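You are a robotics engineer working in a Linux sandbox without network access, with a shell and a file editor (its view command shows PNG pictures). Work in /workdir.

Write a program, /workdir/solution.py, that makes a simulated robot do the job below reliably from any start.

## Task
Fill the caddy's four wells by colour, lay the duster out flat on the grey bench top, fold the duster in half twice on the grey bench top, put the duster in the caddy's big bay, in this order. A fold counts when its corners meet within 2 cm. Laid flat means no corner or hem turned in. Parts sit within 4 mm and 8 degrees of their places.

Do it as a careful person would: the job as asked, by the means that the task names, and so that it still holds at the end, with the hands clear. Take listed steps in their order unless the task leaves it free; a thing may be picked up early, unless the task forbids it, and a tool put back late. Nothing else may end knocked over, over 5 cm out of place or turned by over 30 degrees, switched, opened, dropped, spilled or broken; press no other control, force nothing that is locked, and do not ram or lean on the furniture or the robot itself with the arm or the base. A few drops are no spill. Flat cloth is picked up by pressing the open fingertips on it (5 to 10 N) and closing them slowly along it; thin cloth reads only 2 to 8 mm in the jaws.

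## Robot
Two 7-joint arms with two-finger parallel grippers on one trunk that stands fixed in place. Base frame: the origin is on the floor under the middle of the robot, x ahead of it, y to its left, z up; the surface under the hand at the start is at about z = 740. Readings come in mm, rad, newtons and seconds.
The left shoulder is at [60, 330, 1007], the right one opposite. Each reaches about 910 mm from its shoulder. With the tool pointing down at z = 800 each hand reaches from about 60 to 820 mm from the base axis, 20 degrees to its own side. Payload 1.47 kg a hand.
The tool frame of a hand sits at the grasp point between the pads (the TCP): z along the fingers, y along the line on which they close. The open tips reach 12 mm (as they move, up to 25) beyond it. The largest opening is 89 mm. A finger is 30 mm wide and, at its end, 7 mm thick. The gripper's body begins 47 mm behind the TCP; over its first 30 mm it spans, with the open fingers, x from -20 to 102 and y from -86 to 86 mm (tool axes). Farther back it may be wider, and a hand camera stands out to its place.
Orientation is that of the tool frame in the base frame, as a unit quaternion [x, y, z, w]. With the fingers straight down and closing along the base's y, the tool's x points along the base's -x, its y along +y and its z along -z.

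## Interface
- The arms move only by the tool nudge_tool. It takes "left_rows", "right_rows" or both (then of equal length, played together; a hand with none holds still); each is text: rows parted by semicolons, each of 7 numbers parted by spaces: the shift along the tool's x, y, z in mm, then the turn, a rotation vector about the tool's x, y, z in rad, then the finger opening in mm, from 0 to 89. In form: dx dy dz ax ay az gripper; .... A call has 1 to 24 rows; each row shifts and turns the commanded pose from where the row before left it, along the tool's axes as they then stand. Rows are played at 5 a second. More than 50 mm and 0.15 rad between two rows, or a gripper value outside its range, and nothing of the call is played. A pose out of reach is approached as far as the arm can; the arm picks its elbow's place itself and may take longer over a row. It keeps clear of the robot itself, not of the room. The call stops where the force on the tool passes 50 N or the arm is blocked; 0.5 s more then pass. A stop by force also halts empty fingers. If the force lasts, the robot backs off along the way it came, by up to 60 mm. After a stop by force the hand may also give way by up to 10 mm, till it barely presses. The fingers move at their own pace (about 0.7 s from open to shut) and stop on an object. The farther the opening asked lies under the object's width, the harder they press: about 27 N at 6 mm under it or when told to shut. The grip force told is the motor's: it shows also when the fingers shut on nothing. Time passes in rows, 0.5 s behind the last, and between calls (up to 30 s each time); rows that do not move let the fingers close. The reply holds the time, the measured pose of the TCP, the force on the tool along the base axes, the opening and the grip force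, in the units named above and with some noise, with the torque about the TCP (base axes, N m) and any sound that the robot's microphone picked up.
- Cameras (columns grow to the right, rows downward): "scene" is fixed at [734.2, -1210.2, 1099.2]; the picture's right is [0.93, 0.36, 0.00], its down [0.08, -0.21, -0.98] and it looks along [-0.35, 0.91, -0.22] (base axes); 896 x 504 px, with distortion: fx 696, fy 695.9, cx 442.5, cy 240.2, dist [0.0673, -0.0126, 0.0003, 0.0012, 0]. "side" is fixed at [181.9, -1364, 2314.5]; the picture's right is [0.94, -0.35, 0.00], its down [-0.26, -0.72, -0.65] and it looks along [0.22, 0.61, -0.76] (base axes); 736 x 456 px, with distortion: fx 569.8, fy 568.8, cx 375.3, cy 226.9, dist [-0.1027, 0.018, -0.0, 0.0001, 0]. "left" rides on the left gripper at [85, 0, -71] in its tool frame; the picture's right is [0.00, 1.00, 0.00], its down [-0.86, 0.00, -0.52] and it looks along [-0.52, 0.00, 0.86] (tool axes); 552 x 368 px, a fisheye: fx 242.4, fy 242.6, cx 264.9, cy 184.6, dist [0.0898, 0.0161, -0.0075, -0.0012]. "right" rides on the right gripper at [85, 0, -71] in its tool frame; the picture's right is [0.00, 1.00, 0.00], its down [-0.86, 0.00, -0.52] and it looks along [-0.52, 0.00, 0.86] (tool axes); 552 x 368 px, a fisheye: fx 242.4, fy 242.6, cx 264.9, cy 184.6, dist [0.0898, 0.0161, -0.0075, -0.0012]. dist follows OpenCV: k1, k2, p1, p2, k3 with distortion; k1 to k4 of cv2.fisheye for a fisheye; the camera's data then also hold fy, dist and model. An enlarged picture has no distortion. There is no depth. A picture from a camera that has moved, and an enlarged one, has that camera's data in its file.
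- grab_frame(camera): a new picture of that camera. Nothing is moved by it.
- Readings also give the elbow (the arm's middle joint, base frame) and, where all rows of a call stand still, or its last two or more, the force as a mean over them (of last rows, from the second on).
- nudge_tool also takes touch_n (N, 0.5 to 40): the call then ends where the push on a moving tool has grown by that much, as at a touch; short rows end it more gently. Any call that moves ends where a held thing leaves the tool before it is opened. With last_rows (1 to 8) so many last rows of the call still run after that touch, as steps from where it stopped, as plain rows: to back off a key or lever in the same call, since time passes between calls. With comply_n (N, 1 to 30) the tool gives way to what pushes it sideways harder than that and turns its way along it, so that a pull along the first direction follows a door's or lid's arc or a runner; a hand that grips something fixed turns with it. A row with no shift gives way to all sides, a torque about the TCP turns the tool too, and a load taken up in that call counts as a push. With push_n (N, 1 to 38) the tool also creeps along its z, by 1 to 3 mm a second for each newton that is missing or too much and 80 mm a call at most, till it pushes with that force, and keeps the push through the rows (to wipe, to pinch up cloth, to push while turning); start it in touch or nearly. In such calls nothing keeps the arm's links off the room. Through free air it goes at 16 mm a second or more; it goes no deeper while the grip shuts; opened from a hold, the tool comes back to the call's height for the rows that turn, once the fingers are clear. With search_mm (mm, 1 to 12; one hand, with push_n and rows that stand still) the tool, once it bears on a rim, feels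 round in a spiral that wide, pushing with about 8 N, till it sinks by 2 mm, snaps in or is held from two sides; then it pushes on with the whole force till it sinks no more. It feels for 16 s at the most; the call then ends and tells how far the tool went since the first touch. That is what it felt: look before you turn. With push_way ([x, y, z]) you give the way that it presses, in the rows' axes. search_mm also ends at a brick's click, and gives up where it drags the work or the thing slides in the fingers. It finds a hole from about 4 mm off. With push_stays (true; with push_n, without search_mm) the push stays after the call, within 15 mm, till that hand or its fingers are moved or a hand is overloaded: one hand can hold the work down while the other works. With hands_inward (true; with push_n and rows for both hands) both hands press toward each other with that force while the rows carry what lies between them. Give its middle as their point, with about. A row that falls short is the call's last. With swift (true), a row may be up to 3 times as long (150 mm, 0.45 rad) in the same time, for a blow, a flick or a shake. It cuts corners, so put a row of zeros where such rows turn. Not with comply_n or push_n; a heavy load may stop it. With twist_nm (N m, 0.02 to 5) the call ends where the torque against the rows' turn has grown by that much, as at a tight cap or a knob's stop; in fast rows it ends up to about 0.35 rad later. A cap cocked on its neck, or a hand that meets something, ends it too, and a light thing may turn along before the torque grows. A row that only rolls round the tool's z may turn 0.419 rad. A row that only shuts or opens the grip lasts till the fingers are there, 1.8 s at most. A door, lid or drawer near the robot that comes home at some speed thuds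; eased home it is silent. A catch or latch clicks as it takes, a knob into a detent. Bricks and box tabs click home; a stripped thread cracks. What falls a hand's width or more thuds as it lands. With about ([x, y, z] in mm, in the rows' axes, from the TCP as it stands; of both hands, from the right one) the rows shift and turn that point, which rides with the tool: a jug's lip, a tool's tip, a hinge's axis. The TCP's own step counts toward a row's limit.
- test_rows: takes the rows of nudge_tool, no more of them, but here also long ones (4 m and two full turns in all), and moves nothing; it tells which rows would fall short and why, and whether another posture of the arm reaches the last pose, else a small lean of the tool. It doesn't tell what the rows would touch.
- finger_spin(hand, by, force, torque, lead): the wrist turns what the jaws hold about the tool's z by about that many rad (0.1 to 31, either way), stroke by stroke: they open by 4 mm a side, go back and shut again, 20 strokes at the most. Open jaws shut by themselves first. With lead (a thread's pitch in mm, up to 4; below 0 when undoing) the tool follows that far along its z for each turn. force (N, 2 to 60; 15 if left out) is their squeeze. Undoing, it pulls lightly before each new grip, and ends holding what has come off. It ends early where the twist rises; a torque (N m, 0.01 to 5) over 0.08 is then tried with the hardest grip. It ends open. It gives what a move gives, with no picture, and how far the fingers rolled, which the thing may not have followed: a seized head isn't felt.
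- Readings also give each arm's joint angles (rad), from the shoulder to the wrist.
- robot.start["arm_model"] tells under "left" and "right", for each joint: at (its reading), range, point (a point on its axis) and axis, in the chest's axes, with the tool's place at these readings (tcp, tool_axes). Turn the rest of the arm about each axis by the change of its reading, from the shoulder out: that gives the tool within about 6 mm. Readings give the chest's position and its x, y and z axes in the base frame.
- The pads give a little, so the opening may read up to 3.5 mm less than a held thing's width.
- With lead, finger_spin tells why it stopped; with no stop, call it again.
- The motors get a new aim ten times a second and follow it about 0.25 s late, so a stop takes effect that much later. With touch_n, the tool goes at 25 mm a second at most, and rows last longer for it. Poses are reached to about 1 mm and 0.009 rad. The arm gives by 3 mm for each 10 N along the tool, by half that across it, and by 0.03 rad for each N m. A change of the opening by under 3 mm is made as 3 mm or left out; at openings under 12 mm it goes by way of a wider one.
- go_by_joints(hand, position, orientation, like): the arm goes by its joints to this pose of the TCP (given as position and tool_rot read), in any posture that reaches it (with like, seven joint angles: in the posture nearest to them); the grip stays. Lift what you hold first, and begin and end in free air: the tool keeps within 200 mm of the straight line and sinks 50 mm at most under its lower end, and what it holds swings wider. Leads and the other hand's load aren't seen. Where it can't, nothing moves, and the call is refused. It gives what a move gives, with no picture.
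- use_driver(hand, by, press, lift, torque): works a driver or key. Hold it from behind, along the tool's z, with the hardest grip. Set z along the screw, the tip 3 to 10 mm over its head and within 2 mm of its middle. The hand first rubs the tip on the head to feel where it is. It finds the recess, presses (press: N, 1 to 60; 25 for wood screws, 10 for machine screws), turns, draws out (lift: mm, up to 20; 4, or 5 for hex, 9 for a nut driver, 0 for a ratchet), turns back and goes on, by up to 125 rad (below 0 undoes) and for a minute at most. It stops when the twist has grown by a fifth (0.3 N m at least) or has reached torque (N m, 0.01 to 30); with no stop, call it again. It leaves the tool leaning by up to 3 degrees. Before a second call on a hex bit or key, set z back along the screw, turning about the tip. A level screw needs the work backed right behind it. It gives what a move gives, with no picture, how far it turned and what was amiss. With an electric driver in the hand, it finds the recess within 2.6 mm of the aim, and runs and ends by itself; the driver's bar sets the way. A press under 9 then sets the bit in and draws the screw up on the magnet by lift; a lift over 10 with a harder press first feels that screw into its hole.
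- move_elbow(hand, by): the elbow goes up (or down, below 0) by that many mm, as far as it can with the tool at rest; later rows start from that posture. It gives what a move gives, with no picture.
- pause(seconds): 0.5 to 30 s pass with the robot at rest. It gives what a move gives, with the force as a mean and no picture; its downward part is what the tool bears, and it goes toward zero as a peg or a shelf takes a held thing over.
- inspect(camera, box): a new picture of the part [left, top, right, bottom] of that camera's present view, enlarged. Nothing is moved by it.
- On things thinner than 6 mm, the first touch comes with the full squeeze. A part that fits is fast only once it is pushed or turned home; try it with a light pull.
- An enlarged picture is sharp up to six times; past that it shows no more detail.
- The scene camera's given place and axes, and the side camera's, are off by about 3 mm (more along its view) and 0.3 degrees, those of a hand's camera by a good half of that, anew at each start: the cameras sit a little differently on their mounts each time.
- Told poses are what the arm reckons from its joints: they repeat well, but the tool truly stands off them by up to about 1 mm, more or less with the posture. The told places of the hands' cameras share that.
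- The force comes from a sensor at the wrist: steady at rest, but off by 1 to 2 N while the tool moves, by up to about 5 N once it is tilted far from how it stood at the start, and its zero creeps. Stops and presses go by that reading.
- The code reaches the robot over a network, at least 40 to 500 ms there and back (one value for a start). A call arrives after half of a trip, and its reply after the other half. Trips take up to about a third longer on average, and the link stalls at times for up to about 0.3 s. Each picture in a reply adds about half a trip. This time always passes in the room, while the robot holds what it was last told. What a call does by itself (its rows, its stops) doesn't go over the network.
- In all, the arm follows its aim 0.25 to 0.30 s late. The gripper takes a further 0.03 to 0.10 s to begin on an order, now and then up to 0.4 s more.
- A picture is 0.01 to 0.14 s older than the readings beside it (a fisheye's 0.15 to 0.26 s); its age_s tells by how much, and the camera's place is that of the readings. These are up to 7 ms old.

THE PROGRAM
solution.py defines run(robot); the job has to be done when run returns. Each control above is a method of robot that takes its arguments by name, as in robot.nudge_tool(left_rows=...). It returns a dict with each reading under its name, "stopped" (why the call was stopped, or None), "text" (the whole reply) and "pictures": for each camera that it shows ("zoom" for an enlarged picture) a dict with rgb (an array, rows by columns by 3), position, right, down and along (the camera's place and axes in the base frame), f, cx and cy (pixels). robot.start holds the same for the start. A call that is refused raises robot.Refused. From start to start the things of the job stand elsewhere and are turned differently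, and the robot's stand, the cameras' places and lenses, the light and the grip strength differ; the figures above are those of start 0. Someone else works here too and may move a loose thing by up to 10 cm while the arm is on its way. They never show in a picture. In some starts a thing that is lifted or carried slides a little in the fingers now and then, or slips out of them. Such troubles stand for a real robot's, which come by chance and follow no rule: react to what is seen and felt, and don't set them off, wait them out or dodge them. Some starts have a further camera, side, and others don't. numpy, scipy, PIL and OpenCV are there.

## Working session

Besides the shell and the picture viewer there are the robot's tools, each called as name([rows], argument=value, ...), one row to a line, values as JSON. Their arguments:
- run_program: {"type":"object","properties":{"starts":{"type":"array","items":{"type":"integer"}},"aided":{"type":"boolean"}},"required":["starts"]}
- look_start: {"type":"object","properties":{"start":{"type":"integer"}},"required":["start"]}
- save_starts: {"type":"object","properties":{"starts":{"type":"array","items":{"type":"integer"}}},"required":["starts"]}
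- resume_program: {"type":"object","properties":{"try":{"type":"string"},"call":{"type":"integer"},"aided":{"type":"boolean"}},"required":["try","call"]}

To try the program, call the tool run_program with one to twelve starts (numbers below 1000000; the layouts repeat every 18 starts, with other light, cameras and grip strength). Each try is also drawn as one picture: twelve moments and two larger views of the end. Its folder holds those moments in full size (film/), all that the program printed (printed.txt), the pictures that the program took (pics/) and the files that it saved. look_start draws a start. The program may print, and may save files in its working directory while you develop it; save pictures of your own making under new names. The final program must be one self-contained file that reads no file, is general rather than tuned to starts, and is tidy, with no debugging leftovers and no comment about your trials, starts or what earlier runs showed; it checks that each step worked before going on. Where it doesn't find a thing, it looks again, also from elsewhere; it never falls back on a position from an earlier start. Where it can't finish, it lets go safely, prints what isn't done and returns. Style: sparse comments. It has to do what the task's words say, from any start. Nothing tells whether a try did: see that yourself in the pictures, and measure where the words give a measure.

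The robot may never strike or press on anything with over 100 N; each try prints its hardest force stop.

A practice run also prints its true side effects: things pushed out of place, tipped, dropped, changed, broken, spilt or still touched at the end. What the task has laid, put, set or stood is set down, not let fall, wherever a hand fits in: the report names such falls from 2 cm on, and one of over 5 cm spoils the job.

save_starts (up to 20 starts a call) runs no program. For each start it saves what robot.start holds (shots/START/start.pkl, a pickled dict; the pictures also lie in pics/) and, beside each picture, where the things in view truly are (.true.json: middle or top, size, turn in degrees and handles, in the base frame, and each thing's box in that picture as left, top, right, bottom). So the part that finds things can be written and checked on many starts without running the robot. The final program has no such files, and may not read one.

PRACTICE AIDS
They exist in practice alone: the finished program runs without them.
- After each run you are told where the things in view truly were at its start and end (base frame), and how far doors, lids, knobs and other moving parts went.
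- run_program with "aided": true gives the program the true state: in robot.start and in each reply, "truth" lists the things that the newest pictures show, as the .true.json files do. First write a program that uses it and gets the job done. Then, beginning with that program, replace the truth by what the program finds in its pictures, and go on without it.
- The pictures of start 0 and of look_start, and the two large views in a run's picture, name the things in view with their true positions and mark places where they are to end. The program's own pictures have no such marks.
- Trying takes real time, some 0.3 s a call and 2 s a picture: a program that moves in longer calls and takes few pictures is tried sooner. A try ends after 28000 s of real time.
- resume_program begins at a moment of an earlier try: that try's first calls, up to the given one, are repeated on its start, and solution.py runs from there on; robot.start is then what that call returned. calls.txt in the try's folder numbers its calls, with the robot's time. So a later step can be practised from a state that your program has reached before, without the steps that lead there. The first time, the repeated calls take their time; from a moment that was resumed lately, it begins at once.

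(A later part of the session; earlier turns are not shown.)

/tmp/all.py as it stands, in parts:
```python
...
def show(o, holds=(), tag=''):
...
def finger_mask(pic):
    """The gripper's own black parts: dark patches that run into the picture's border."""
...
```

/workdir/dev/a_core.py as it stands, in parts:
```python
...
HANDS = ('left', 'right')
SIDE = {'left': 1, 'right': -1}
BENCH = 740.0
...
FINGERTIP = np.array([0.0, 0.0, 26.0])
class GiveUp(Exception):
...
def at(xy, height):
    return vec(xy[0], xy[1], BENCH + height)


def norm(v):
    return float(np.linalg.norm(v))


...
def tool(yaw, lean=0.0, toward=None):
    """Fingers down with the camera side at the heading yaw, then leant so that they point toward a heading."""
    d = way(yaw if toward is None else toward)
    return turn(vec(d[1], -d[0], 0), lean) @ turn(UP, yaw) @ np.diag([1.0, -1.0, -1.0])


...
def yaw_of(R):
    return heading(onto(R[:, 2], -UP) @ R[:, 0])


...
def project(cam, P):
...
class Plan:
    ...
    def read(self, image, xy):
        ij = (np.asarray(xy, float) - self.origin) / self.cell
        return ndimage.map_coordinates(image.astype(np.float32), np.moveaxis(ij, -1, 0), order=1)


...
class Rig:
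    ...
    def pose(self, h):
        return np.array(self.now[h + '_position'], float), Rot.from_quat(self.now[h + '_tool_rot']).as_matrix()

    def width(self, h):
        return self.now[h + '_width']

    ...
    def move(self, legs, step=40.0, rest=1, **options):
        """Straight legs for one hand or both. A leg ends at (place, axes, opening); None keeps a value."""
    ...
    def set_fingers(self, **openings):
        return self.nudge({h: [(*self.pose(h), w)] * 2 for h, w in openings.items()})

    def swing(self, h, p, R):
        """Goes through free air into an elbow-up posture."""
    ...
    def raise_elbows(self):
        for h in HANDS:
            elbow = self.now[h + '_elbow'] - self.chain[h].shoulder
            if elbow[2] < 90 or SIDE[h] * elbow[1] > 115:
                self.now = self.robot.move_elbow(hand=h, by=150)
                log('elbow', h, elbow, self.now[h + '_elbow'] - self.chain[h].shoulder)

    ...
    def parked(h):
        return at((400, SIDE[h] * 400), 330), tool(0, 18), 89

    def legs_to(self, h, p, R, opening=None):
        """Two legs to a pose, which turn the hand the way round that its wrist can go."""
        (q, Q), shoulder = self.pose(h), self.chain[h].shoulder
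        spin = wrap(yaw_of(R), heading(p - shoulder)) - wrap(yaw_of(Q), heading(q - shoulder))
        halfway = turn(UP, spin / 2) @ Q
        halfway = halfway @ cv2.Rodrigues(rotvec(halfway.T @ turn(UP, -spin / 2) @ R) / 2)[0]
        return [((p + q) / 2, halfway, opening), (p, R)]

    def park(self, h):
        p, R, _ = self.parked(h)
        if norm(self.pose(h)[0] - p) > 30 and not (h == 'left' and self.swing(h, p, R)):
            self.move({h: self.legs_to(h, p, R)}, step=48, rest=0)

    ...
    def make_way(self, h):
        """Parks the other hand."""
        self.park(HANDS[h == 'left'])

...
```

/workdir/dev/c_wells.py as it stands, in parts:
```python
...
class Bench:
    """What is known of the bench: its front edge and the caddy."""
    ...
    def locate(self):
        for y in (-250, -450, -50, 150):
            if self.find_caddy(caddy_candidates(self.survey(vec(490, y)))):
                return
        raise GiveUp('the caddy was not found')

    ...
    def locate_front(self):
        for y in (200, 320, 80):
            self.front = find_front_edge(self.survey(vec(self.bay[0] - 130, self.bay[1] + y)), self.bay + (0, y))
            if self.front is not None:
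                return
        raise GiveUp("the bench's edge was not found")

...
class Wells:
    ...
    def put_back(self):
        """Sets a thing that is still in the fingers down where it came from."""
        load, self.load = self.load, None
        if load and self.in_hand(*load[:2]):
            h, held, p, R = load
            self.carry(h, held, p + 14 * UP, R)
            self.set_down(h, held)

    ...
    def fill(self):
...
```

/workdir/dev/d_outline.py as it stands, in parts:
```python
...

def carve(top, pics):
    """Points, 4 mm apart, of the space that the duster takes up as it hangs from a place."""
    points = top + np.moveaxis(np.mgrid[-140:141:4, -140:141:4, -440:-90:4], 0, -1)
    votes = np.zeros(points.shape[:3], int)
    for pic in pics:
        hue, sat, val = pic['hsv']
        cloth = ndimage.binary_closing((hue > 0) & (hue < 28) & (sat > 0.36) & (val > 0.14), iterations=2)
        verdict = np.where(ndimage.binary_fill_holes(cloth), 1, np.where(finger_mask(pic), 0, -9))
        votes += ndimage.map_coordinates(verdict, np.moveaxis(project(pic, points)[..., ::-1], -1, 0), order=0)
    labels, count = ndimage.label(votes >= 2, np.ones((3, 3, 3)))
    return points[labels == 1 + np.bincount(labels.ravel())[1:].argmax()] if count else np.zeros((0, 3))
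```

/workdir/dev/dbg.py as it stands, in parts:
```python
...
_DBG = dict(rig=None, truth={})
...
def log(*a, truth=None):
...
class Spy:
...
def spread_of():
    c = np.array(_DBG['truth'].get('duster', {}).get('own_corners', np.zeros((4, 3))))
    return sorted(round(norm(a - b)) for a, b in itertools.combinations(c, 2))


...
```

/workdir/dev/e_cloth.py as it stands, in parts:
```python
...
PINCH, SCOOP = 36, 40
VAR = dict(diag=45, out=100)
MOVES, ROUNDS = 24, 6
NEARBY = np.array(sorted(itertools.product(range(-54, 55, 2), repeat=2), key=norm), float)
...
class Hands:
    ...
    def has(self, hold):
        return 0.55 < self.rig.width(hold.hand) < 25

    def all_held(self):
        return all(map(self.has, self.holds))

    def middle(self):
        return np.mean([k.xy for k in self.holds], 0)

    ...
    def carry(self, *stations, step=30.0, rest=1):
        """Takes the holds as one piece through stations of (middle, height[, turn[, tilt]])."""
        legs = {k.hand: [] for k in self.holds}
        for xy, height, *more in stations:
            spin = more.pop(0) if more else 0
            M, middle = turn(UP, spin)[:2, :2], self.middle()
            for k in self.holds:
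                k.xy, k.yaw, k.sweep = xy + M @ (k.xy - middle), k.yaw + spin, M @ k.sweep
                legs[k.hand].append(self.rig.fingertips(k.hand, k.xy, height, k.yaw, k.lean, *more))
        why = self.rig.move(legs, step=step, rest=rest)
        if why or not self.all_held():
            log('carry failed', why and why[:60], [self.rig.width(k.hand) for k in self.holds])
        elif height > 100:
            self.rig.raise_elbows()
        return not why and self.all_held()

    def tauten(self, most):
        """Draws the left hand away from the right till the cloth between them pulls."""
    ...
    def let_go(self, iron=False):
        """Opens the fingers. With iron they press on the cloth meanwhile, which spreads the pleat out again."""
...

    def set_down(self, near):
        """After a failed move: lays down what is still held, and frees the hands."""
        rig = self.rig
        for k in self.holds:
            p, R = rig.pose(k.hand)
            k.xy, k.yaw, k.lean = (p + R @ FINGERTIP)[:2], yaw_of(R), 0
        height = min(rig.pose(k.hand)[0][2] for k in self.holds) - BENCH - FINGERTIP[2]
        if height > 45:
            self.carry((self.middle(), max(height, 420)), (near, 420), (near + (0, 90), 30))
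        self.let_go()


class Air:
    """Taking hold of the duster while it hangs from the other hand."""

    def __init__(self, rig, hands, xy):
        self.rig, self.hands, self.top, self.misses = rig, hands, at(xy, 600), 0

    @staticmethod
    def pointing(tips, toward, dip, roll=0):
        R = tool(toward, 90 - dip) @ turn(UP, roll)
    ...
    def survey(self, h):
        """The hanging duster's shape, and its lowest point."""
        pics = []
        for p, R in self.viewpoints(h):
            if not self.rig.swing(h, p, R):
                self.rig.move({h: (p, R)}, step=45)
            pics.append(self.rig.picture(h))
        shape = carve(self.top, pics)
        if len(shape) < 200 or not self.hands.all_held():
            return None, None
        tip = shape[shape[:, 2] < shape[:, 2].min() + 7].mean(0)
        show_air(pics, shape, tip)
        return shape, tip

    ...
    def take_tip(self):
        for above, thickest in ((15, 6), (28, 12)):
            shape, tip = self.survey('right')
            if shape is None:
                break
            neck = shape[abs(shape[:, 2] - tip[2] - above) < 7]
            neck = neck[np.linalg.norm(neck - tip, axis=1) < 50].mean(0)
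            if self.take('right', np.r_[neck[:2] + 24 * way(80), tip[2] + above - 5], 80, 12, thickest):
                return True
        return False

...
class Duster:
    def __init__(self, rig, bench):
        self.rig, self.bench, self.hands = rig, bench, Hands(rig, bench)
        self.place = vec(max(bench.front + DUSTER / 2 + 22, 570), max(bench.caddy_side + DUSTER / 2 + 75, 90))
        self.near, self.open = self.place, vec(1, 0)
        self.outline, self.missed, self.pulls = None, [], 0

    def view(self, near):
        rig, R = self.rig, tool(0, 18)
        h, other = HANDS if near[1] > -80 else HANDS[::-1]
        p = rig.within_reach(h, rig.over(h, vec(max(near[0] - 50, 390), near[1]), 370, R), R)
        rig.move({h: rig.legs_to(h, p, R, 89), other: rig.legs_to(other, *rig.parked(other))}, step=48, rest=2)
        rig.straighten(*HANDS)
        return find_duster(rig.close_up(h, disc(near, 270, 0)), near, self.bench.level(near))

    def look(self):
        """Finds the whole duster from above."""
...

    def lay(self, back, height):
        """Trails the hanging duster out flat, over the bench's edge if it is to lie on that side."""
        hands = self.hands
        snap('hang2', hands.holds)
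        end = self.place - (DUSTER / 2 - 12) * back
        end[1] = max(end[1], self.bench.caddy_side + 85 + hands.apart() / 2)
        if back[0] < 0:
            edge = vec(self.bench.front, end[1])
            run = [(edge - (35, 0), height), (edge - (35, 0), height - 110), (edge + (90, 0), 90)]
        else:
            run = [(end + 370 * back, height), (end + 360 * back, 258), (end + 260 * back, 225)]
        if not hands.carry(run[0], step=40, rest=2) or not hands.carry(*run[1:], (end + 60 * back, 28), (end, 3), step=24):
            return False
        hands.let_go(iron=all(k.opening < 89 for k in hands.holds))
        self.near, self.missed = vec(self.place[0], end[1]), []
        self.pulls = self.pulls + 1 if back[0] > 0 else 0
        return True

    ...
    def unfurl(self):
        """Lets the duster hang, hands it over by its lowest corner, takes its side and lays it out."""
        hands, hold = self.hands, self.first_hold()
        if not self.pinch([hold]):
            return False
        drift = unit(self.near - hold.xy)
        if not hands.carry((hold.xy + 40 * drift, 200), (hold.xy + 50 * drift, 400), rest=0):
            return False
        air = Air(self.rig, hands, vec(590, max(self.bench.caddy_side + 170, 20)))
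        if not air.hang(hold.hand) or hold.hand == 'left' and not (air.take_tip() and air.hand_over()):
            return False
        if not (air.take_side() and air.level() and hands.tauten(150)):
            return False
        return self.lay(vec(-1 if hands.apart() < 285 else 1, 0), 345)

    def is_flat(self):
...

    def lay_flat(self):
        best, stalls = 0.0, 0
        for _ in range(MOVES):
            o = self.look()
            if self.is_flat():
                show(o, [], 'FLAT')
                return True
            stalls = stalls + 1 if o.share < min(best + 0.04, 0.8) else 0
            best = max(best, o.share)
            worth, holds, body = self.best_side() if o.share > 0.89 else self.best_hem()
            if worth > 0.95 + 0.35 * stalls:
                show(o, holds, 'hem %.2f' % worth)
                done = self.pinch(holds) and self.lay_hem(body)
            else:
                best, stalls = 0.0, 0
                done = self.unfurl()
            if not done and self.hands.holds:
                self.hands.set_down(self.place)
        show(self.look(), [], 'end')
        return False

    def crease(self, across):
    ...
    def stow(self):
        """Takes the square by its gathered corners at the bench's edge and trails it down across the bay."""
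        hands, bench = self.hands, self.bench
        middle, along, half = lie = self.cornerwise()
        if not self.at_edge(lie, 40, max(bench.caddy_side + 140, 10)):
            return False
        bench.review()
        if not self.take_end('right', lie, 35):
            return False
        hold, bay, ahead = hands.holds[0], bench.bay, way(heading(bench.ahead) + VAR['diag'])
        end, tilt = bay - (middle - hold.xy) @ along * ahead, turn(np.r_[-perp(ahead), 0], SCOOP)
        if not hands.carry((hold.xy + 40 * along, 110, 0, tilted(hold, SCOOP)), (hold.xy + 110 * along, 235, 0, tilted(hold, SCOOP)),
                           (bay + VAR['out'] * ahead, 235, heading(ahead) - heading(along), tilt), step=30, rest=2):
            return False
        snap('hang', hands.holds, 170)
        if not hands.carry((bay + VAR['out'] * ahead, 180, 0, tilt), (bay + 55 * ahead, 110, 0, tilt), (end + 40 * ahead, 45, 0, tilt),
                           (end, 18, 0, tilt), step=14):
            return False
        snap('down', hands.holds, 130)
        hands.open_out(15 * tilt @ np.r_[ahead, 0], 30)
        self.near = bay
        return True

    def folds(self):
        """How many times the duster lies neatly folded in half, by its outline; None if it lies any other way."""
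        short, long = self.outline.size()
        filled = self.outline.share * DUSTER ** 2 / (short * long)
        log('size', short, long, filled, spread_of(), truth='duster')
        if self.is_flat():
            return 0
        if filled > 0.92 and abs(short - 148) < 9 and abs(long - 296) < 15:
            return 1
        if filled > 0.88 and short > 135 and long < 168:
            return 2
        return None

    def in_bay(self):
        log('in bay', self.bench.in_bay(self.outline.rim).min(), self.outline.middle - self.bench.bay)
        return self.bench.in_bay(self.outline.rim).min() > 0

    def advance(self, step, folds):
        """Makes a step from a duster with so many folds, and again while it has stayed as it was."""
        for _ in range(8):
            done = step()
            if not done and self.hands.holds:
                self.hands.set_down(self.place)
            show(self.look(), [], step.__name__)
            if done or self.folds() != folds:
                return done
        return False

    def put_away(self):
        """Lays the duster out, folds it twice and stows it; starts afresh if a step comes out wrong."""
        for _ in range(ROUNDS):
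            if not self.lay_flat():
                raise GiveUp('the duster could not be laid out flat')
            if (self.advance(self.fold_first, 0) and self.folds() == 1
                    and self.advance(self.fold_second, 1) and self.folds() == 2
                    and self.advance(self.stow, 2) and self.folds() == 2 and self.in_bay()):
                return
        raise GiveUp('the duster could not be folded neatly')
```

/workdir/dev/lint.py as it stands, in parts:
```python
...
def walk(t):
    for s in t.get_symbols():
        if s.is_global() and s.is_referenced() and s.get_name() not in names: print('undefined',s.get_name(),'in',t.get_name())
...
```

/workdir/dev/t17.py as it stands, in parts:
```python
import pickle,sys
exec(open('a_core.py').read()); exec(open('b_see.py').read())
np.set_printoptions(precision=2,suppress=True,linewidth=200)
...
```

```bash
cd /workdir/dev; python3 - <<'E'
s=open('d_outline.py').read()
i=s.index('def carve(')
s=s[:i]+'''def carve(top, pics):
    """Points, 4 mm apart, of the space that the duster takes up as it hangs from a place, and its lowest corner."""
    points = top + np.moveaxis(np.mgrid[-140:141:4, -140:141:4, -440:-90:4], 0, -1)
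    votes, blunt = np.zeros(points.shape[:3], int), np.zeros(points.shape[:3])
    for pic in pics:
        hue, sat, val = pic['hsv']
        cloth = ndimage.binary_fill_holes(ndimage.binary_closing((hue > 0) & (hue < 28) & (sat > 0.36) & (val > 0.14), iterations=2))
        where = np.moveaxis(project(pic, points)[..., ::-1], -1, 0)
        votes += ndimage.map_coordinates(np.where(cloth, 1, np.where(finger_mask(pic), 0, -9)), where, order=0)
        blunt += ndimage.map_coordinates(cv2.GaussianBlur(cloth.astype(np.float32), (0, 0), 13), where, order=1, cval=1)
    labels, _ = ndimage.label(votes >= 2, np.ones((3, 3, 3)))
    inside = labels == 1 + np.bincount(labels.ravel(), minlength=2)[1:].argmax()
    if inside.sum() < 200:
        return None, None
    shape = points[inside]
    cost = shape[:, 2] + 150 * blunt[inside] + 0.3 * np.linalg.norm(shape[:, :2] - top[:2], axis=1)
    return shape, shape[cost < cost.min() + 5].mean(0)
'''
open('d_outline.py','w').write(s)

s=open('e_cloth.py').read()
s=s.replace('''        shape = carve(self.top, pics)
        if len(shape) < 200 or not self.hands.all_held():
            return None, None
        tip = shape[shape[:, 2] < shape[:, 2].min() + 7].mean(0)
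''','''        shape, tip = carve(self.top, pics)
        if shape is None or not self.hands.all_held():
            return None, None
''')
s=s.replace('''            neck = shape[abs(shape[:, 2] - tip[2] - above) < 7]
            neck = neck[np.linalg.norm(neck - tip, axis=1) < 50].mean(0)
''','''            neck = np.vstack([tip, shape[abs(shape[:, 2] - tip[2] - above) < 7]])
            neck = neck[np.linalg.norm(neck - tip, axis=1) < 2 * above].mean(0)
''')
s=s.replace("for above, thickest in ((15, 6), (28, 12)):","for above, thickest in ((16, 6), (28, 12)):")
i=s.index('    def set_down(self'); j=s.index('class Air:')
s=s[:i]+'''    def set_down(self, near):
        """After a failed move: lays down what is still held, and frees the hands."""
        rig, held = self.rig, [k for k in self.holds if self.has(k)]
        height = max([rig.pose(k.hand)[0][2] - BENCH - FINGERTIP[2] for k in held], default=0)
        if height > 45:
            if len(held) == 1:
                rig.set_fingers(**{HANDS[held[0].hand == 'left']: 60})
                rig.make_way(held[0].hand)
            for k in held:
                p, R = rig.pose(k.hand)
                k.xy, k.yaw, k.lean = (p + R @ FINGERTIP)[:2], yaw_of(R), 0
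            self.holds = held
            self.carry((self.middle(), max(height, 420)), (near, 420), (near + (0, 90), 30))
        self.let_go()


'''+s[j:]
s=s.replace('''        rig.move({h: rig.legs_to(h, p, R, 89), other: rig.legs_to(other, *rig.parked(other))}, step=48, rest=2)
''','''        if other == 'left':
            rig.park(other)
        rig.move({h: rig.legs_to(h, p, R, 89), other: rig.legs_to(other, *rig.parked(other))}, step=48, rest=2)
''')
s=s.replace('''    def lay(self, back, height):
        """Trails the hanging duster out flat, over the bench's edge if it is to lie on that side."""
''','''    def lay(self, back, height, spare=0):
        """Trails the hanging duster out flat, over the bench's edge if it is to lie on that side."""
''')
s=s.replace('''(end + 260 * back, 225)]
''','''(end + 260 * back, 225)]
            end = end + spare * back
''')
s=s.replace("1, 0), 345)","1, 0), 345, 50)")
s=s.replace("\nVAR = dict(diag=45, out=100)","").replace("VAR['diag']","45").replace("VAR['out']","100")
s=s.replace('''    def lay_flat(self):
        best, stalls = 0.0, 0
        for _ in range(MOVES):
            o = self.look()
            if self.is_flat():
                show(o, [], 'FLAT')
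                return True
''','''    def lay_flat(self):
        best, stalls = 0.0, 0
        for _ in range(MOVES):
            o = self.look()
            if self.is_flat():
                show(o, [], 'FLAT')
                return
''')
s=s.replace('''        show(self.look(), [], 'end')
        return False
''','''        raise GiveUp('the duster could not be laid out flat')
''')
s=s.replace('''            if not self.lay_flat():
                raise GiveUp('the duster could not be laid out flat')
''','''            self.lay_flat()
''')
open('e_cloth.py','w').write(s)

s=open('a_core.py').read()
s=s.replace("return at((400, SIDE[h] * 400), 330), tool(0, 18), 89","return at((480, 400) if h == 'left' else (330, -540), 330), tool(0, 18), 89")
open('a_core.py','w').write(s)
E
cat m7.py; sed -n 140,539p c_wells.py
```

```text
def run(robot):
    rig = _DBG['rig'] = Rig(Spy(robot))
    bench = Bench(rig)
    rig.swing('left', *rig.parked('left')[:2])
    rig.swing('right', at((490, -250), 340), tool(0, 31))
    bench.locate()
    bench.locate_front()
    w = Wells(rig, bench)
    try:
        w.fill()
    except GiveUp as e:
        w.put_back()
        print(e)
        return
    log('wells done')
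    d = Duster(rig, bench)
    look = d.look
    rng = np.random.default_rng(int(robot.start['pictures']['left']['rgb'].sum()))

    def limited():
        o = look()
        if rig.now['time'] > LIMIT:
            show(o, [], 'out of time')
            raise GiveUp('time')
        return o
    d.look = limited
    try:
        while True:
            d.lay_flat()
            VAR.update(open2=int(rng.choice([46, 54, 62])), stow=int(rng.choice([0, 1, 2])))
            log('VAR', VAR)
            if d.advance(d.fold_first, 0) and d.folds() == 1 and d.advance(d.fold_second, 1):
                d.folds()
                if max(spread_of()) < 45 and d.advance(d.stow, 2):
                    d.folds()
                    d.in_bay()
                    if max(spread_of()) < 20:
                        log('SUCCESS')
    except GiveUp as e:
        log('gave up', e)


LIMIT = 800
    half += [(x, y, z) for x in (-38, 38) for y in (0, 25, 50) for z in (-80, -115, -150, -190)]
    half += [(-62, 17, -80), (-62, 17, -125), (100, 15, -75), (85, 15, -55)]
    return np.vstack([half, np.array(half) * (1, -1, 1)]).astype(float)


TRIES = 6


class Wells:
    HOVER = 168

    def __init__(self, rig, bench):
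        self.rig, self.bench = rig, bench
        self.things, self.seated, self.load = {}, bench.filled, None

    def sight(self, pic):
        for colour in set(THINGS) - self.seated:
            thing, score = recognise(pic, colour, self.bench)
            log('sight', colour, thing and thing.xy, thing and thing.axis, score)
            if score > 0.45 and (colour not in self.things or norm(thing.xy - self.things[colour].xy) > 12):
                self.things[colour] = thing

    def search(self, colour, near):
        bay = self.bench.bay
        for xy in [near - (20, 0)] + [bay + d for d in ((-60, -60), (-120, 260), (-150, -150), (60, 100), (-40, 420), (80, 300))]:
            h = 'right' if xy[1] < 130 else 'left'
            self.sight(self.bench.survey(xy, h))
            if colour in self.things:
                return True
        return False

    def clearance(self, colour, points):
        return np.min([t.gap(points) for c, t in self.things.items() if c != colour] + [self.bench.from_walls(points) + 3])

    def can_take(self, h, p, R):
        """The cost of a pose for an arm, or None if it is out of easy reach."""
        chain = self.rig.chain[h]
        twist = abs(wrap(yaw_of(R) - heading(p - chain.shoulder)))
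        spare = min(chain.spare(p, R), chain.spare(p + 110 * UP, R))
        return 0.04 * twist + 0.1 * max(0, spare - 370) if spare > 15 and twist < 135 else None

    def grasps(self, h, thing):
        """Tool poses that hold a thing across its axis and keep clear of the rest: (cost, gap, place, axes), best first."""
        chain, poses = self.rig.chain[h], []
        if abs(thing.axis[2]) > 0.8:
            p = thing.foot + thing.grip * UP if thing.upright else thing.middle + (thing.height / 2 - 12) * UP
            for lean, off in itertools.product(range(8, 49, 4), range(-100, 101, 10)):
                poses.append((0.15 * abs(lean - 24), p, tool(heading(p - chain.shoulder) + off, lean), 22))
        else:
            closing = unit(np.cross(thing.axis, UP))
            under = np.cross(thing.axis, closing)
            tips = np.array([(x, y * thing.radius, 24) for y in (-1, 1) for x in (-15, 15)])
            for pitch, roll, flip, along, bite in itertools.product(
                    (-40, -20, 0, 20, 40, 50, 60), (0, -12, 12), (1, -1), (0, -0.15, 0.2), (thing.radius - 3, 4)):
                R = np.column_stack([flip * thing.axis, flip * closing, under])
                R = turn(thing.axis, roll) @ turn(closing, -pitch) @ R
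                p = thing.middle + along * thing.height * thing.axis - R[:, 2] * 10
                p = p + under * (bite - ((p + tips @ R.T - thing.middle) @ under).reshape(2, 2).max(1).min())
                poses += [(0.3 * abs(roll) + 10 * abs(along) - 0.4 * bite + 0.03 * abs(pitch) + abs(aside), p + aside * closing, R, 13)
                          for aside in (0, -4, 4)]
        options = []
        for cost, p, R, wider in poses:
            strain = self.can_take(h, p, R)
            if strain is not None:
                points = p + gripper_points(thing.width + wider) @ R.T
                gap = self.clearance(thing.colour, points)
                if (points[:, 2] - self.bench.level(points[:, :2])).min() > BENCH + 0.5:
                    options.append((cost + strain + 2 * max(0, 14 - gap) + 0.3 * max(0, 25 - gap), gap, p, R))
        return sorted(options, key=lambda v: v[0])

    def direct_grasp(self, thing):
        """A grasp of a standing thing with which the right hand also reaches its well."""
        chain, bench = self.rig.chain['right'], self.bench
        for _, gap, p, R in self.grasps('right', thing) if thing.upright else []:
            at_well = at(bench.wells[thing.colour], thing.grip + 50), turn(UP, heading(bench.ahead) - yaw_of(R)) @ R
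            if chain.spare(*at_well) > 15 and chain.solve(p, R) is not None:
                return gap, p, R
        return None

    def inspect(self, h, thing, R):
        """Measures a thing's pose from close by, with the hand over it."""
        rig = self.rig
        rig.make_way(h)
        rig.move({h: (rig.within_reach(h, at(thing.xy, self.HOVER), R), R, 89)})
        pics = [rig.close_up(h, disc(thing.xy, 75, 0, thing.height))]
        seen, score = recognise(pics[0], thing.colour, self.bench, thing)
        if score > 0.5 and not (seen.upright and score > 0.8):
            rig.move({h: (rig.within_reach(h, rig.pose(h)[0] - 75 * R[:, 0] * (1, 1, 0) + 40 * R[:, 1], R),)})
            pics.append(rig.close_up(h, disc(seen.xy, 75, 0, thing.height)))
            across = unit(np.cross(seen.axis, vec(0.3, 0.1, 1)))
            seen, score = seen.fitted(pics, np.eye(3), [across, np.cross(across, seen.axis)], steps=(7.0, 4.0, 1.5))
            if seen.upright:
                seen, score = Thing(seen.colour, self.bench.resting(seen.xy, 0)).fitted(pics)
        log('inspect', seen and seen.middle, seen and seen.axis, score, len(pics), truth=thing.name)
        if score < 0.62:
            return None
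        self.things[thing.colour] = seen
        return seen

    def in_hand(self, h, thing):
        return abs(self.rig.width(h) - thing.width + 1) < 5.5

    def release(self, h, thing):
        rig, self.load = self.rig, None
        rig.set_fingers(**{h: thing.width + 7})
        p, _ = rig.pose(h)
        rig.move({h: [(at(p, max(thing.points()[:, 2]) - BENCH + 40),), (at(p, self.HOVER + 7),)]}, step=20, rest=0)

    def still_there(self, h, thing):
        """Checks a thing between the open fingers, unless another stands in the camera's way."""
        sight = np.linspace(self.rig.camera(h)['position'], thing.foot, 20)
        if any(t.gap(sight) < thing.radius for c, t in self.things.items() if c != thing.colour):
            return True
        seen, score = thing.fitted([self.rig.close_up(h, thing.points() + disc(vec(0, 0), 18, -BENCH)[:, None])])
        log('between fingers', seen.xy - thing.xy, score)
        return score > 0.4 and norm(seen.xy - thing.xy) < (7 if thing.upright else 14)

    def take(self, h, thing, p, R):
        """Grips a thing. Returns its pose in the tool's axes, or None."""
        rig, top = self.rig, thing.points()[:, 2].max() - BENCH
        rig.move({h: [(at(p, self.HOVER), R, thing.width + (22 if thing.upright else 13)), (at(p, top + 42),)]}, rest=0)
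        if not rig.move({h: (p, R)}, step=5, touch_n=5):
            rig.trim(h, p, R, within=1.2)
            if self.still_there(h, thing):
                rig.set_fingers(**{h: thing.width - 8})
                log('gripped', rig.width(h), rig.now[h + '_grip_force'], rig.force(h))
                if self.in_hand(h, thing):
                    p, R = rig.pose(h)
                    held = thing.moved(R.T, p, np.zeros(3))
                    held = held.moved(np.eye(3), held.middle * (0, 1, 0), np.zeros(3))
                    self.load = h, held, p, R
                    return held
                rig.set_fingers(**{h: thing.width + 13})
        log('not taken', rig.now['stopped'])
        rig.move({h: (at(p, self.HOVER), R)})
        return None

    def carried(self, h, held):
        p, R = self.rig.pose(h)
        return held.moved(R, np.zeros(3), p)

    def carry(self, h, held, p, R):
        """Takes a held thing to a pose of the tool, as low as what is in the way allows. Tells if it is still held."""
        rig = self.rig
        q, Q = rig.pose(h)
        outward = [heading(v - rig.chain[h].shoulder) for v in (q, p)]
        spin = wrap(yaw_of(R), outward[1]) - wrap(yaw_of(Q), outward[0])
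        tilt = rotvec(turn(UP, -spin) @ R @ Q.T)
        shares = np.linspace(0, 1, 13)
        axes = [turn(UP, spin * s) @ cv2.Rodrigues(tilt * s)[0] @ Q for s in shares]
        body = np.vstack([gripper_points(held.width), held.points()[::2]])
        swept = [body @ A.T for A in axes]
        low = [BENCH - points[:, 2].min() for points in swept]
        aside, routes = np.r_[perp(unit((p - q)[:2])), 0], []
        for height, bend in itertools.product((42, 72, 105, 140), (0, 50, -50, 100, -100)):
            path = [vec(*(q + s * (p - q) + bend * math.sin(math.pi * s) * aside)[:2], z + height) for s, z in zip(shares, low)]
            gap = min(self.clearance(held.colour, c + points) for c, points in zip(path, swept))
            unsafe = any(c[0] < min(self.bench.front + 40, q[0]) or rig.chain[h].spare(c, A) < 5 for c, A in zip(path, axes))
            routes.append((height + 0.25 * abs(bend) + 25 * max(0, 13 - gap) + 200 * unsafe, path))
        path = min(routes, key=lambda v: v[0])[1]
        stride = 1 if norm(p - q) > 200 or abs(spin) + 57 * norm(tilt) > 50 else 2
        why = rig.move({h: list(zip(path, axes))[::stride] + [(p, R)]}, step=42)
        log('carried', path[0][2] - low[0], why and why[:70], rig.width(h), rig.now[h + '_elbow'])
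        return not why and self.in_hand(h, held)

    def lower(self, h, held, level):
        """Lowers a held thing till it touches. Returns the height of its lowest point."""
        def height():
            return self.carried(h, held).points()[:, 2].min() - BENCH
        p, _ = self.rig.pose(h)
        if height() > level + 45:
            self.rig.move({h: (p + (level + 35 - height()) * UP,)}, rest=0)
        self.rig.move({h: (self.rig.pose(h)[0] + (level - 4 - height()) * UP,)}, step=3, touch_n=3.5, rest=0)
        return height()

    def regauge(self, held, pic):
        """The held thing's pose in the tool's axes, as the camera sees it over the big bay."""
        p, R = self.rig.pose('right')
        thing = self.carried('right', held)
        seen, score = thing.fitted([pic], np.array([R[:, 1], thing.axis]), steps=(5.0, 1.5))
        slide = seen.foot[2] - thing.foot[2]
        thing = Thing(held.colour, thing.foot + (slide + 4) * (score > 0.5 and slide < -9) * UP)
        xy, clear = find_foot(pic, thing, self.bench.ahead)
        log('in hand', score, slide, clear, xy - thing.foot[:2], 'told', thing.middle, truth=thing.name)
        return Thing(held.colour, np.r_[xy, thing.foot[2]]).moved(R.T, p, np.zeros(3)) if clear > 0.13 else held

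    def insert(self, held, R):
        """Lines the foot up with the ring from just above it and lets it in. Tells if it went down."""
        rig, bench, h = self.rig, self.bench, 'right'
        well = bench.wells[held.colour]
        over = at(well, CADDY_TOP + 5) - R @ held.foot
        if rig.move({h: [(over + 8 * UP, R), (over,)]}, step=25):
            return False
        pic = rig.close_up(h, disc(well, held.ring + 14, CADDY_TOP))
        ring, clear = find_arc(pic, pic['masks'][held.colour], at(well, CADDY_TOP), held.ring + 1.1, bench.ahead, 4.5)
        log('hover', ring - well, clear, ring - self.carried(h, held).foot[:2])
        well = ring if clear > 0.45 else well
        for along, across in ((0, 0), (1.3, 0), (-1.3, 0), (0, 1.3), (0, -1.3), (2.7, 0), (-2.7, 0)):
            aim = at(well + along * bench.ahead + across * perp(bench.ahead), CADDY_TOP + 3)
            for k in range(4):
                miss = aim - self.carried(h, held).foot
                if norm(miss[:2]) < 0.25 and miss[2] < 1.5:
                    break
                rig.move({h: (rig.pose(h)[0] + miss, R)})
            blocked = rig.move({h: (rig.pose(h)[0] - 12 * UP,)}, step=1.3, touch_n=3, rest=0)
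            height = self.carried(h, held).foot[2] - BENCH if blocked else self.lower(h, held, CADDY_FLOOR)
            log('lowered', height, rig.force(h), k, miss)
            if height < CADDY_FLOOR + 10 or not self.in_hand(h, held):
                return True
            rig.move({h: (rig.pose(h)[0] + (CADDY_TOP + 3 - height) * UP,)}, step=8)
        return False

    def put(self, held):
        """Seats a thing that the right hand holds upright. If it does not go in, it is stood in the big bay."""
        rig, h, bench, colour = self.rig, 'right', self.bench, held.colour
        for _ in range(3):
            R = onto(rig.pose(h)[1] @ held.axis, UP) @ rig.pose(h)[1]
            R = turn(UP, heading(bench.ahead) - yaw_of(R)) @ R
            near = bench.wells[colour] - 78 * bench.ahead
            if not self.carry(h, held, at(near, 44) - R @ held.foot, R):
                return False
            pic = rig.close_up(h, np.vstack([disc(bench.wells[colour], 40, CADDY_TOP), disc(near, 36, 30, 44 + held.height)]))
            well, share = find_ring(pic, colour, bench.wells[colour], 30)
            log('well', well, share, None if well is None else well - bench.wells[colour])
            if share > 0.5:
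                break
            self.find_caddy_again()
        else:
            return False
        bench.shift(well - bench.wells[colour])
        self.things.update({c: bench.seated(c) for c in self.seated})
        held = self.regauge(held, pic)
        if self.insert(held, R):
            self.release(h, bench.seated(colour))
            return self.is_seated(colour, rig.close_up(h, disc(well, 50, 0, held.height)))
        if self.in_hand(h, held) and self.carry(h, held, at(bench.bay, 44) - R @ held.foot, R):
            self.set_down(h, held)
        return False

    def find_caddy_again(self):
        self.rig.move({'right': (at(self.rig.pose('right')[0], 250),)})
        self.bench.locate()
        self.things.update({c: self.bench.seated(c) for c in self.seated})

    def set_down(self, h, held):
        self.lower(h, held, self.bench.level(self.carried(h, held).xy))
        thing = self.things[held.colour] = self.carried(h, held)
        self.release(h, thing)

    def put_back(self):
        """Sets a thing that is still in the fingers down where it came from."""
        load, self.load = self.load, None
        if load and self.in_hand(*load[:2]):
            h, held, p, R = load
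            self.carry(h, held, p + 14 * UP, R)
            self.set_down(h, held)

    def is_seated(self, colour, pic):
        meant = self.bench.seated(colour)
        seen, score = meant.fitted([pic])
        log('seated?', seen.xy - meant.xy, score, truth=meant.name)
        return score > 0.5 and norm(seen.xy - meant.xy) < 8

    def placings(self, h, thing, p, R, axis, spots):
        """Ways to set a gripped thing down with its axis at this slope: (cost, place, axes of the tool), best first.
        One that has to stay lying gets its foot turned away from the robot, so that the next grip can stand it up."""
        M0, options = onto(thing.axis, axis), []
        if (M0 @ thing.axis) @ axis < 0.99 or (M0 @ R)[2, 2] > -0.6:
            return []
        for (rank, xy), spin in itertools.product(enumerate(spots), range(-180, 180, 20)):
            M = turn(UP, spin) @ M0
            middle = at(xy, 12 + (thing.height / 2 if axis[2] else thing.radius))
            q, Q = middle + M @ (p - thing.middle), M @ R
            strain = self.can_take(h, q, Q)
            if strain is not None:
                points = q + gripper_points(thing.width + 10) @ Q.T
                facing = 0 if axis[2] else abs(wrap(heading(-M @ thing.axis) - heading(q - self.rig.chain[h].shoulder)))
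                if self.clearance(thing.colour, points) > 15 and points[:, 2].min() > BENCH + 12 and facing < 50:
                    options.append((strain + 0.5 * rank + 0.1 * facing + 0.02 * abs(spin), q, Q))
        return sorted(options, key=lambda v: v[0])

    def plan_shift(self, thing, spots):
        """A hand, a grasp and a placing that leave a thing in the open: standing if one move can do that."""
        grasps = sorted(((cost, h, p, R) for h in HANDS for cost, gap, p, R in self.grasps(h, thing) if gap > 3.5),
                        key=lambda v: v[0])
        for stand in (True, False):
            tried = 0
            for _, h, p, R in grasps:
                level, chain = unit(np.cross(R[:, 1], UP)), self.rig.chain[h]
                axes = [a for a in ([UP] if stand else [level, -level]) if (onto(thing.axis, a) @ R)[2, 2] < -0.6]
                tried += bool(axes)
                if tried > 25:
                    break
                for _, q, Q in (v for axis in axes for v in self.placings(h, thing, p, R, axis, spots)[:2]):
                    if chain.solve(p, R) is not None and chain.solve(q, Q) is not None:
                        log('shift plan', h, stand, p, yaw_of(R), R[2, 2], q, yaw_of(Q), Q[2, 2])
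                        return h, (p, R), (q, Q)
        return None

    def roll(self, h, thing):
        """Rolls a lying thing that the fingers cannot get round toward more room, with the closed fingertips."""
        rig = self.rig
        aside = unit(np.cross(thing.axis, UP))
        aside = max(aside, -aside, key=lambda d: self.clearance(thing.colour, thing.points() + 25 * d).clip(max=20)
                    - 0.1 * norm(thing.middle + 25 * d - rig.chain[h].shoulder))
        top = thing.middle[2] + thing.radius - BENCH
        yaw = wrap(heading(aside) + 90, heading(thing.middle - rig.chain[h].shoulder), 180)
        for offset in range(-4, 9, 2):
            p, R = rig.fingertips(h, thing.xy + offset * aside[:2], top, yaw)
            if self.bench.from_walls(p + gripper_points(0) @ R.T) > 1.5:
                break
        rig.move({h: [(at(p, self.HOVER), R, 0), (p + 14 * UP,)]})
        rig.move({h: (p - 6 * UP,)}, step=3, touch_n=3, rest=0)
        p, _ = rig.pose(h)
        log('roll', offset, p, rig.force(h))
        rig.move({h: [(p + 36 * aside,), (p + 36 * aside + 12 * UP,)]}, step=3, rest=0)
        rig.move({h: (at(p, self.HOVER),)})

    def nearer_hand(self, thing):
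        return 'right' if norm(thing.xy - self.rig.chain['right'].shoulder[:2]) < 770 or thing.xy[1] < 0 else 'left'

    def shift(self, colour):
        """Moves a thing that has fallen over, stands too far off or is in the way into the open."""
        rig, thing = self.rig, self.things[colour]
        if self.bench.from_caddy(thing.xy) < 80:
            self.find_caddy_again()
        spots = self.bench.free_spots()
        h = self.nearer_hand(thing)
        for _ in range(2):
            thing = self.inspect(h, thing, tool(heading(thing.middle - rig.chain[h].shoulder), 24))
            plan = thing and self.plan_shift(thing, spots)
            if not plan or plan[0] == h:
                break
            h = plan[0]
        if thing and not plan and not thing.upright:
            self.roll(h, thing)
        elif plan:
            h, grasp, placing = plan
            rig.make_way(h)
            held = self.take(h, thing, *grasp)
            if held and self.carry(h, held, *placing):
                self.set_down(h, held)
                rig.move({h: (at(rig.pose(h)[0], 260), tool(0, 24))})
                rig.straighten(h)
                return True
        return False

    def step(self, colour):
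        """Brings a thing into its well, or at least nearer to that. Tells whether all is where it is thought to be."""
        thing = self.things[colour]
        grasp = self.direct_grasp(thing)
        if grasp:
            thing = self.inspect('right', thing, grasp[2])
            if thing is None:
                return False
            if thing.upright and norm(thing.xy - self.bench.wells[colour]) < 5:
                self.seated.add(colour)
                return True
            grasp = self.direct_grasp(thing)
        if not grasp:
            return self.shift(colour)
        log('grasp', grasp[0], yaw_of(grasp[2]))
        loose = [t for c, t in self.things.items() if c != colour and c not in self.seated and norm(t.xy - thing.xy) < 85]
        if grasp[0] < 3 and loose:
            return self.shift(min(loose, key=lambda t: norm(t.xy - thing.xy)).colour)
        held = self.take('right', thing, *grasp[1:])
        if held and self.put(held):
            self.seated.add(colour)
            self.things[colour] = self.bench.seated(colour)
        return colour in self.seated

    def fill(self):
        for _ in range(2):
            self.fill_open_wells()
            if len(self.seated) < len(THINGS):
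                break
            astray = self.bench.review()
            if not astray:
                return
            for colour in astray:
                self.seated.remove(colour)
                del self.things[colour]
        raise GiveUp('not in its well: ' + ', '.join(THINGS[c]['name'] for c in THINGS if c not in self.seated))

    def fill_open_wells(self):
        rig, lost = self.rig, set()
        near = self.bench.bay + (-130, 150)
        for colour in THINGS:
            for _ in range(TRIES):
                for missing in [c for c in THINGS if c not in self.things and c not in lost]:
                    if missing not in self.things and not self.search(missing, near):
                        lost.add(missing)
                if colour in self.seated | lost:
                    break
                if not self.step(colour):
                    self.put_back()
                    h = min(HANDS, key=lambda h: rig.pose(h)[0][2])
                    near = rig.pose(h)[0][:2]
                    rig.move({h: (at(near, 220),)})
                    del self.things[colour]
```

```bash
cd /workdir/dev; python3 - <<'E'
s=open('e_cloth.py').read()
s=s.replace("            show(self.look(), [], step.__name__)\n","            self.look()\n            show(self.outline, [], step.__name__)\n")
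i=s.index('    def put_away')
s=s[:i]+'''    def put_away(self):
        """Lays the duster out, folds it twice and stows it; starts afresh if a step comes out wrong."""
        for self.round in range(ROUNDS):
            self.done = 0
            self.lay_flat()
            for step, before, after in ((self.fold_first, 0, 1), (self.fold_second, 1, 2), (self.stow, 2, 2)):
                self.done += 1
                if not self.advance(step, before) or self.folds() != after:
                    break
            else:
                if self.in_bay():
                    self.done += 1
                    return
        raise GiveUp('the duster did not come out neatly folded')
'''
s=s.replace("        self.outline, self.missed, self.pulls = None, [], 0\n","        self.outline, self.missed, self.pulls = None, [], 0\n        self.round = self.done = 0\n")
s=s.replace("if filled > 0.88 and short > 135 and long < 168:","if filled > 0.93 - 0.01 * self.round and short > 140 and long < 161 + 2 * self.round:")
open('e_cloth.py','w').write(s)
E
cat > f_main.py <<'E'


# ---------------------------------------------------------------- the job

STEPS = ('filling the wells', 'laying the duster out flat', 'the first fold', 'the second fold', 'putting the duster in the big bay')


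def run(robot):
    rig = Rig(robot)
    bench = Bench(rig)
    wells, duster = Wells(rig, bench), None
    try:
        rig.swing('left', *rig.parked('left')[:2])
        rig.swing('right', at((490, -250), 340), tool(0, 31))
        bench.locate()
        bench.locate_front()
        wells.fill()
        log('wells done')
        duster = Duster(rig, bench)
        duster.put_away()
        wells.fill()
        log('SUCCESS', spread_of())
    except (GiveUp, robot.Refused) as why:
        left = STEPS[1 + duster.done:] or STEPS[:1] if duster else STEPS
        print('Stopped: %s. Not done: %s.' % (why, ', '.join(left)))
        wells.put_back()
        if duster and duster.hands.holds:
            duster.hands.set_down(duster.place)
    for h in HANDS:
        rig.park(h)
E
cat > g_dev.py <<'E'


LIMIT = 1000
_Rig, _look = Rig, Duster.look


def Rig(robot):
    _DBG['rig'] = _Rig(Spy(robot))
    return _DBG['rig']


def _limited(self):
    o = _look(self)
    if self.rig.now['time'] > LIMIT + 250 * (self.done > 0):
        show(o, [], 'out of time')
        raise GiveUp('time')
    return o


Duster.look = _limited
E
cat > final.py <<'E'
import ast
src=''.join(open('/workdir/dev/%s.py'%f).read() for f in 'a_core b_see c_wells d_outline e_cloth f_main'.split())
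drop=set()
for node in ast.walk(ast.parse(src)):
    if isinstance(node,ast.Expr) and isinstance(node.value,ast.Call) and getattr(node.value.func,'id','') in ('log','show','snap','show_air','keep'):
        drop|=set(range(node.lineno,node.end_lineno+1))
out='\n'.join(l for i,l in enumerate(src.split('\n'),1) if i not in drop)
compile(out,'solution.py','exec')
open('/workdir/solution.py','w').write(out)
print(len(out.split('\n')),'lines')
E
python3 final.py; cat mk.sh; cat > dv.sh <<'E'
cd /workdir/dev; ./mk.sh a_core.py dbg.py b_see.py c_wells.py d_outline.py e_cloth.py f_main.py g_dev.py; python3 lint.py
E
chmod +x dv.sh; ./dv.sh; nproc; uptime
```

```text
#!/bin/bash
cd /workdir/dev; cat "$@" > /workdir/solution.py; python3 -m py_compile /workdir/solution.py && date
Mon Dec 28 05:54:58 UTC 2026
2
 05:54:58 up 11:25,  0 users,  load average: 0.27, 0.17, 0.07Traceback (most recent call last):
  File "/workdir/dev/final.py", line 8, in <module>
    compile(out,'solution.py','exec')
    ~~~~~~~^^^^^^^^^^^^^^^^^^^^^^^^^^
  File "solution.py", line 1453
    elif height > 100:
    ^^^^
IndentationError: expected an indented block after 'if' statement on line 1452
```

```bash
cd /workdir/dev; python3 - <<'E'
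s=open('e_cloth.py').read()
s=s.replace('''        if why or not self.all_held():
            log('carry failed', why and why[:60], [self.rig.width(k.hand) for k in self.holds])
        elif height > 100:
            self.rig.raise_elbows()
        return not why and self.all_held()
''','''        if why or not self.all_held():
            log('carry failed', why and why[:60], [self.rig.width(k.hand) for k in self.holds])
            return False
        if height > 100:
            self.rig.raise_elbows()
        return self.all_held()
''')
open('e_cloth.py','w').write(s)
E
python3 final.py; ./dv.sh
```

```text
2011 lines
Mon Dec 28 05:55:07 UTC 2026
```

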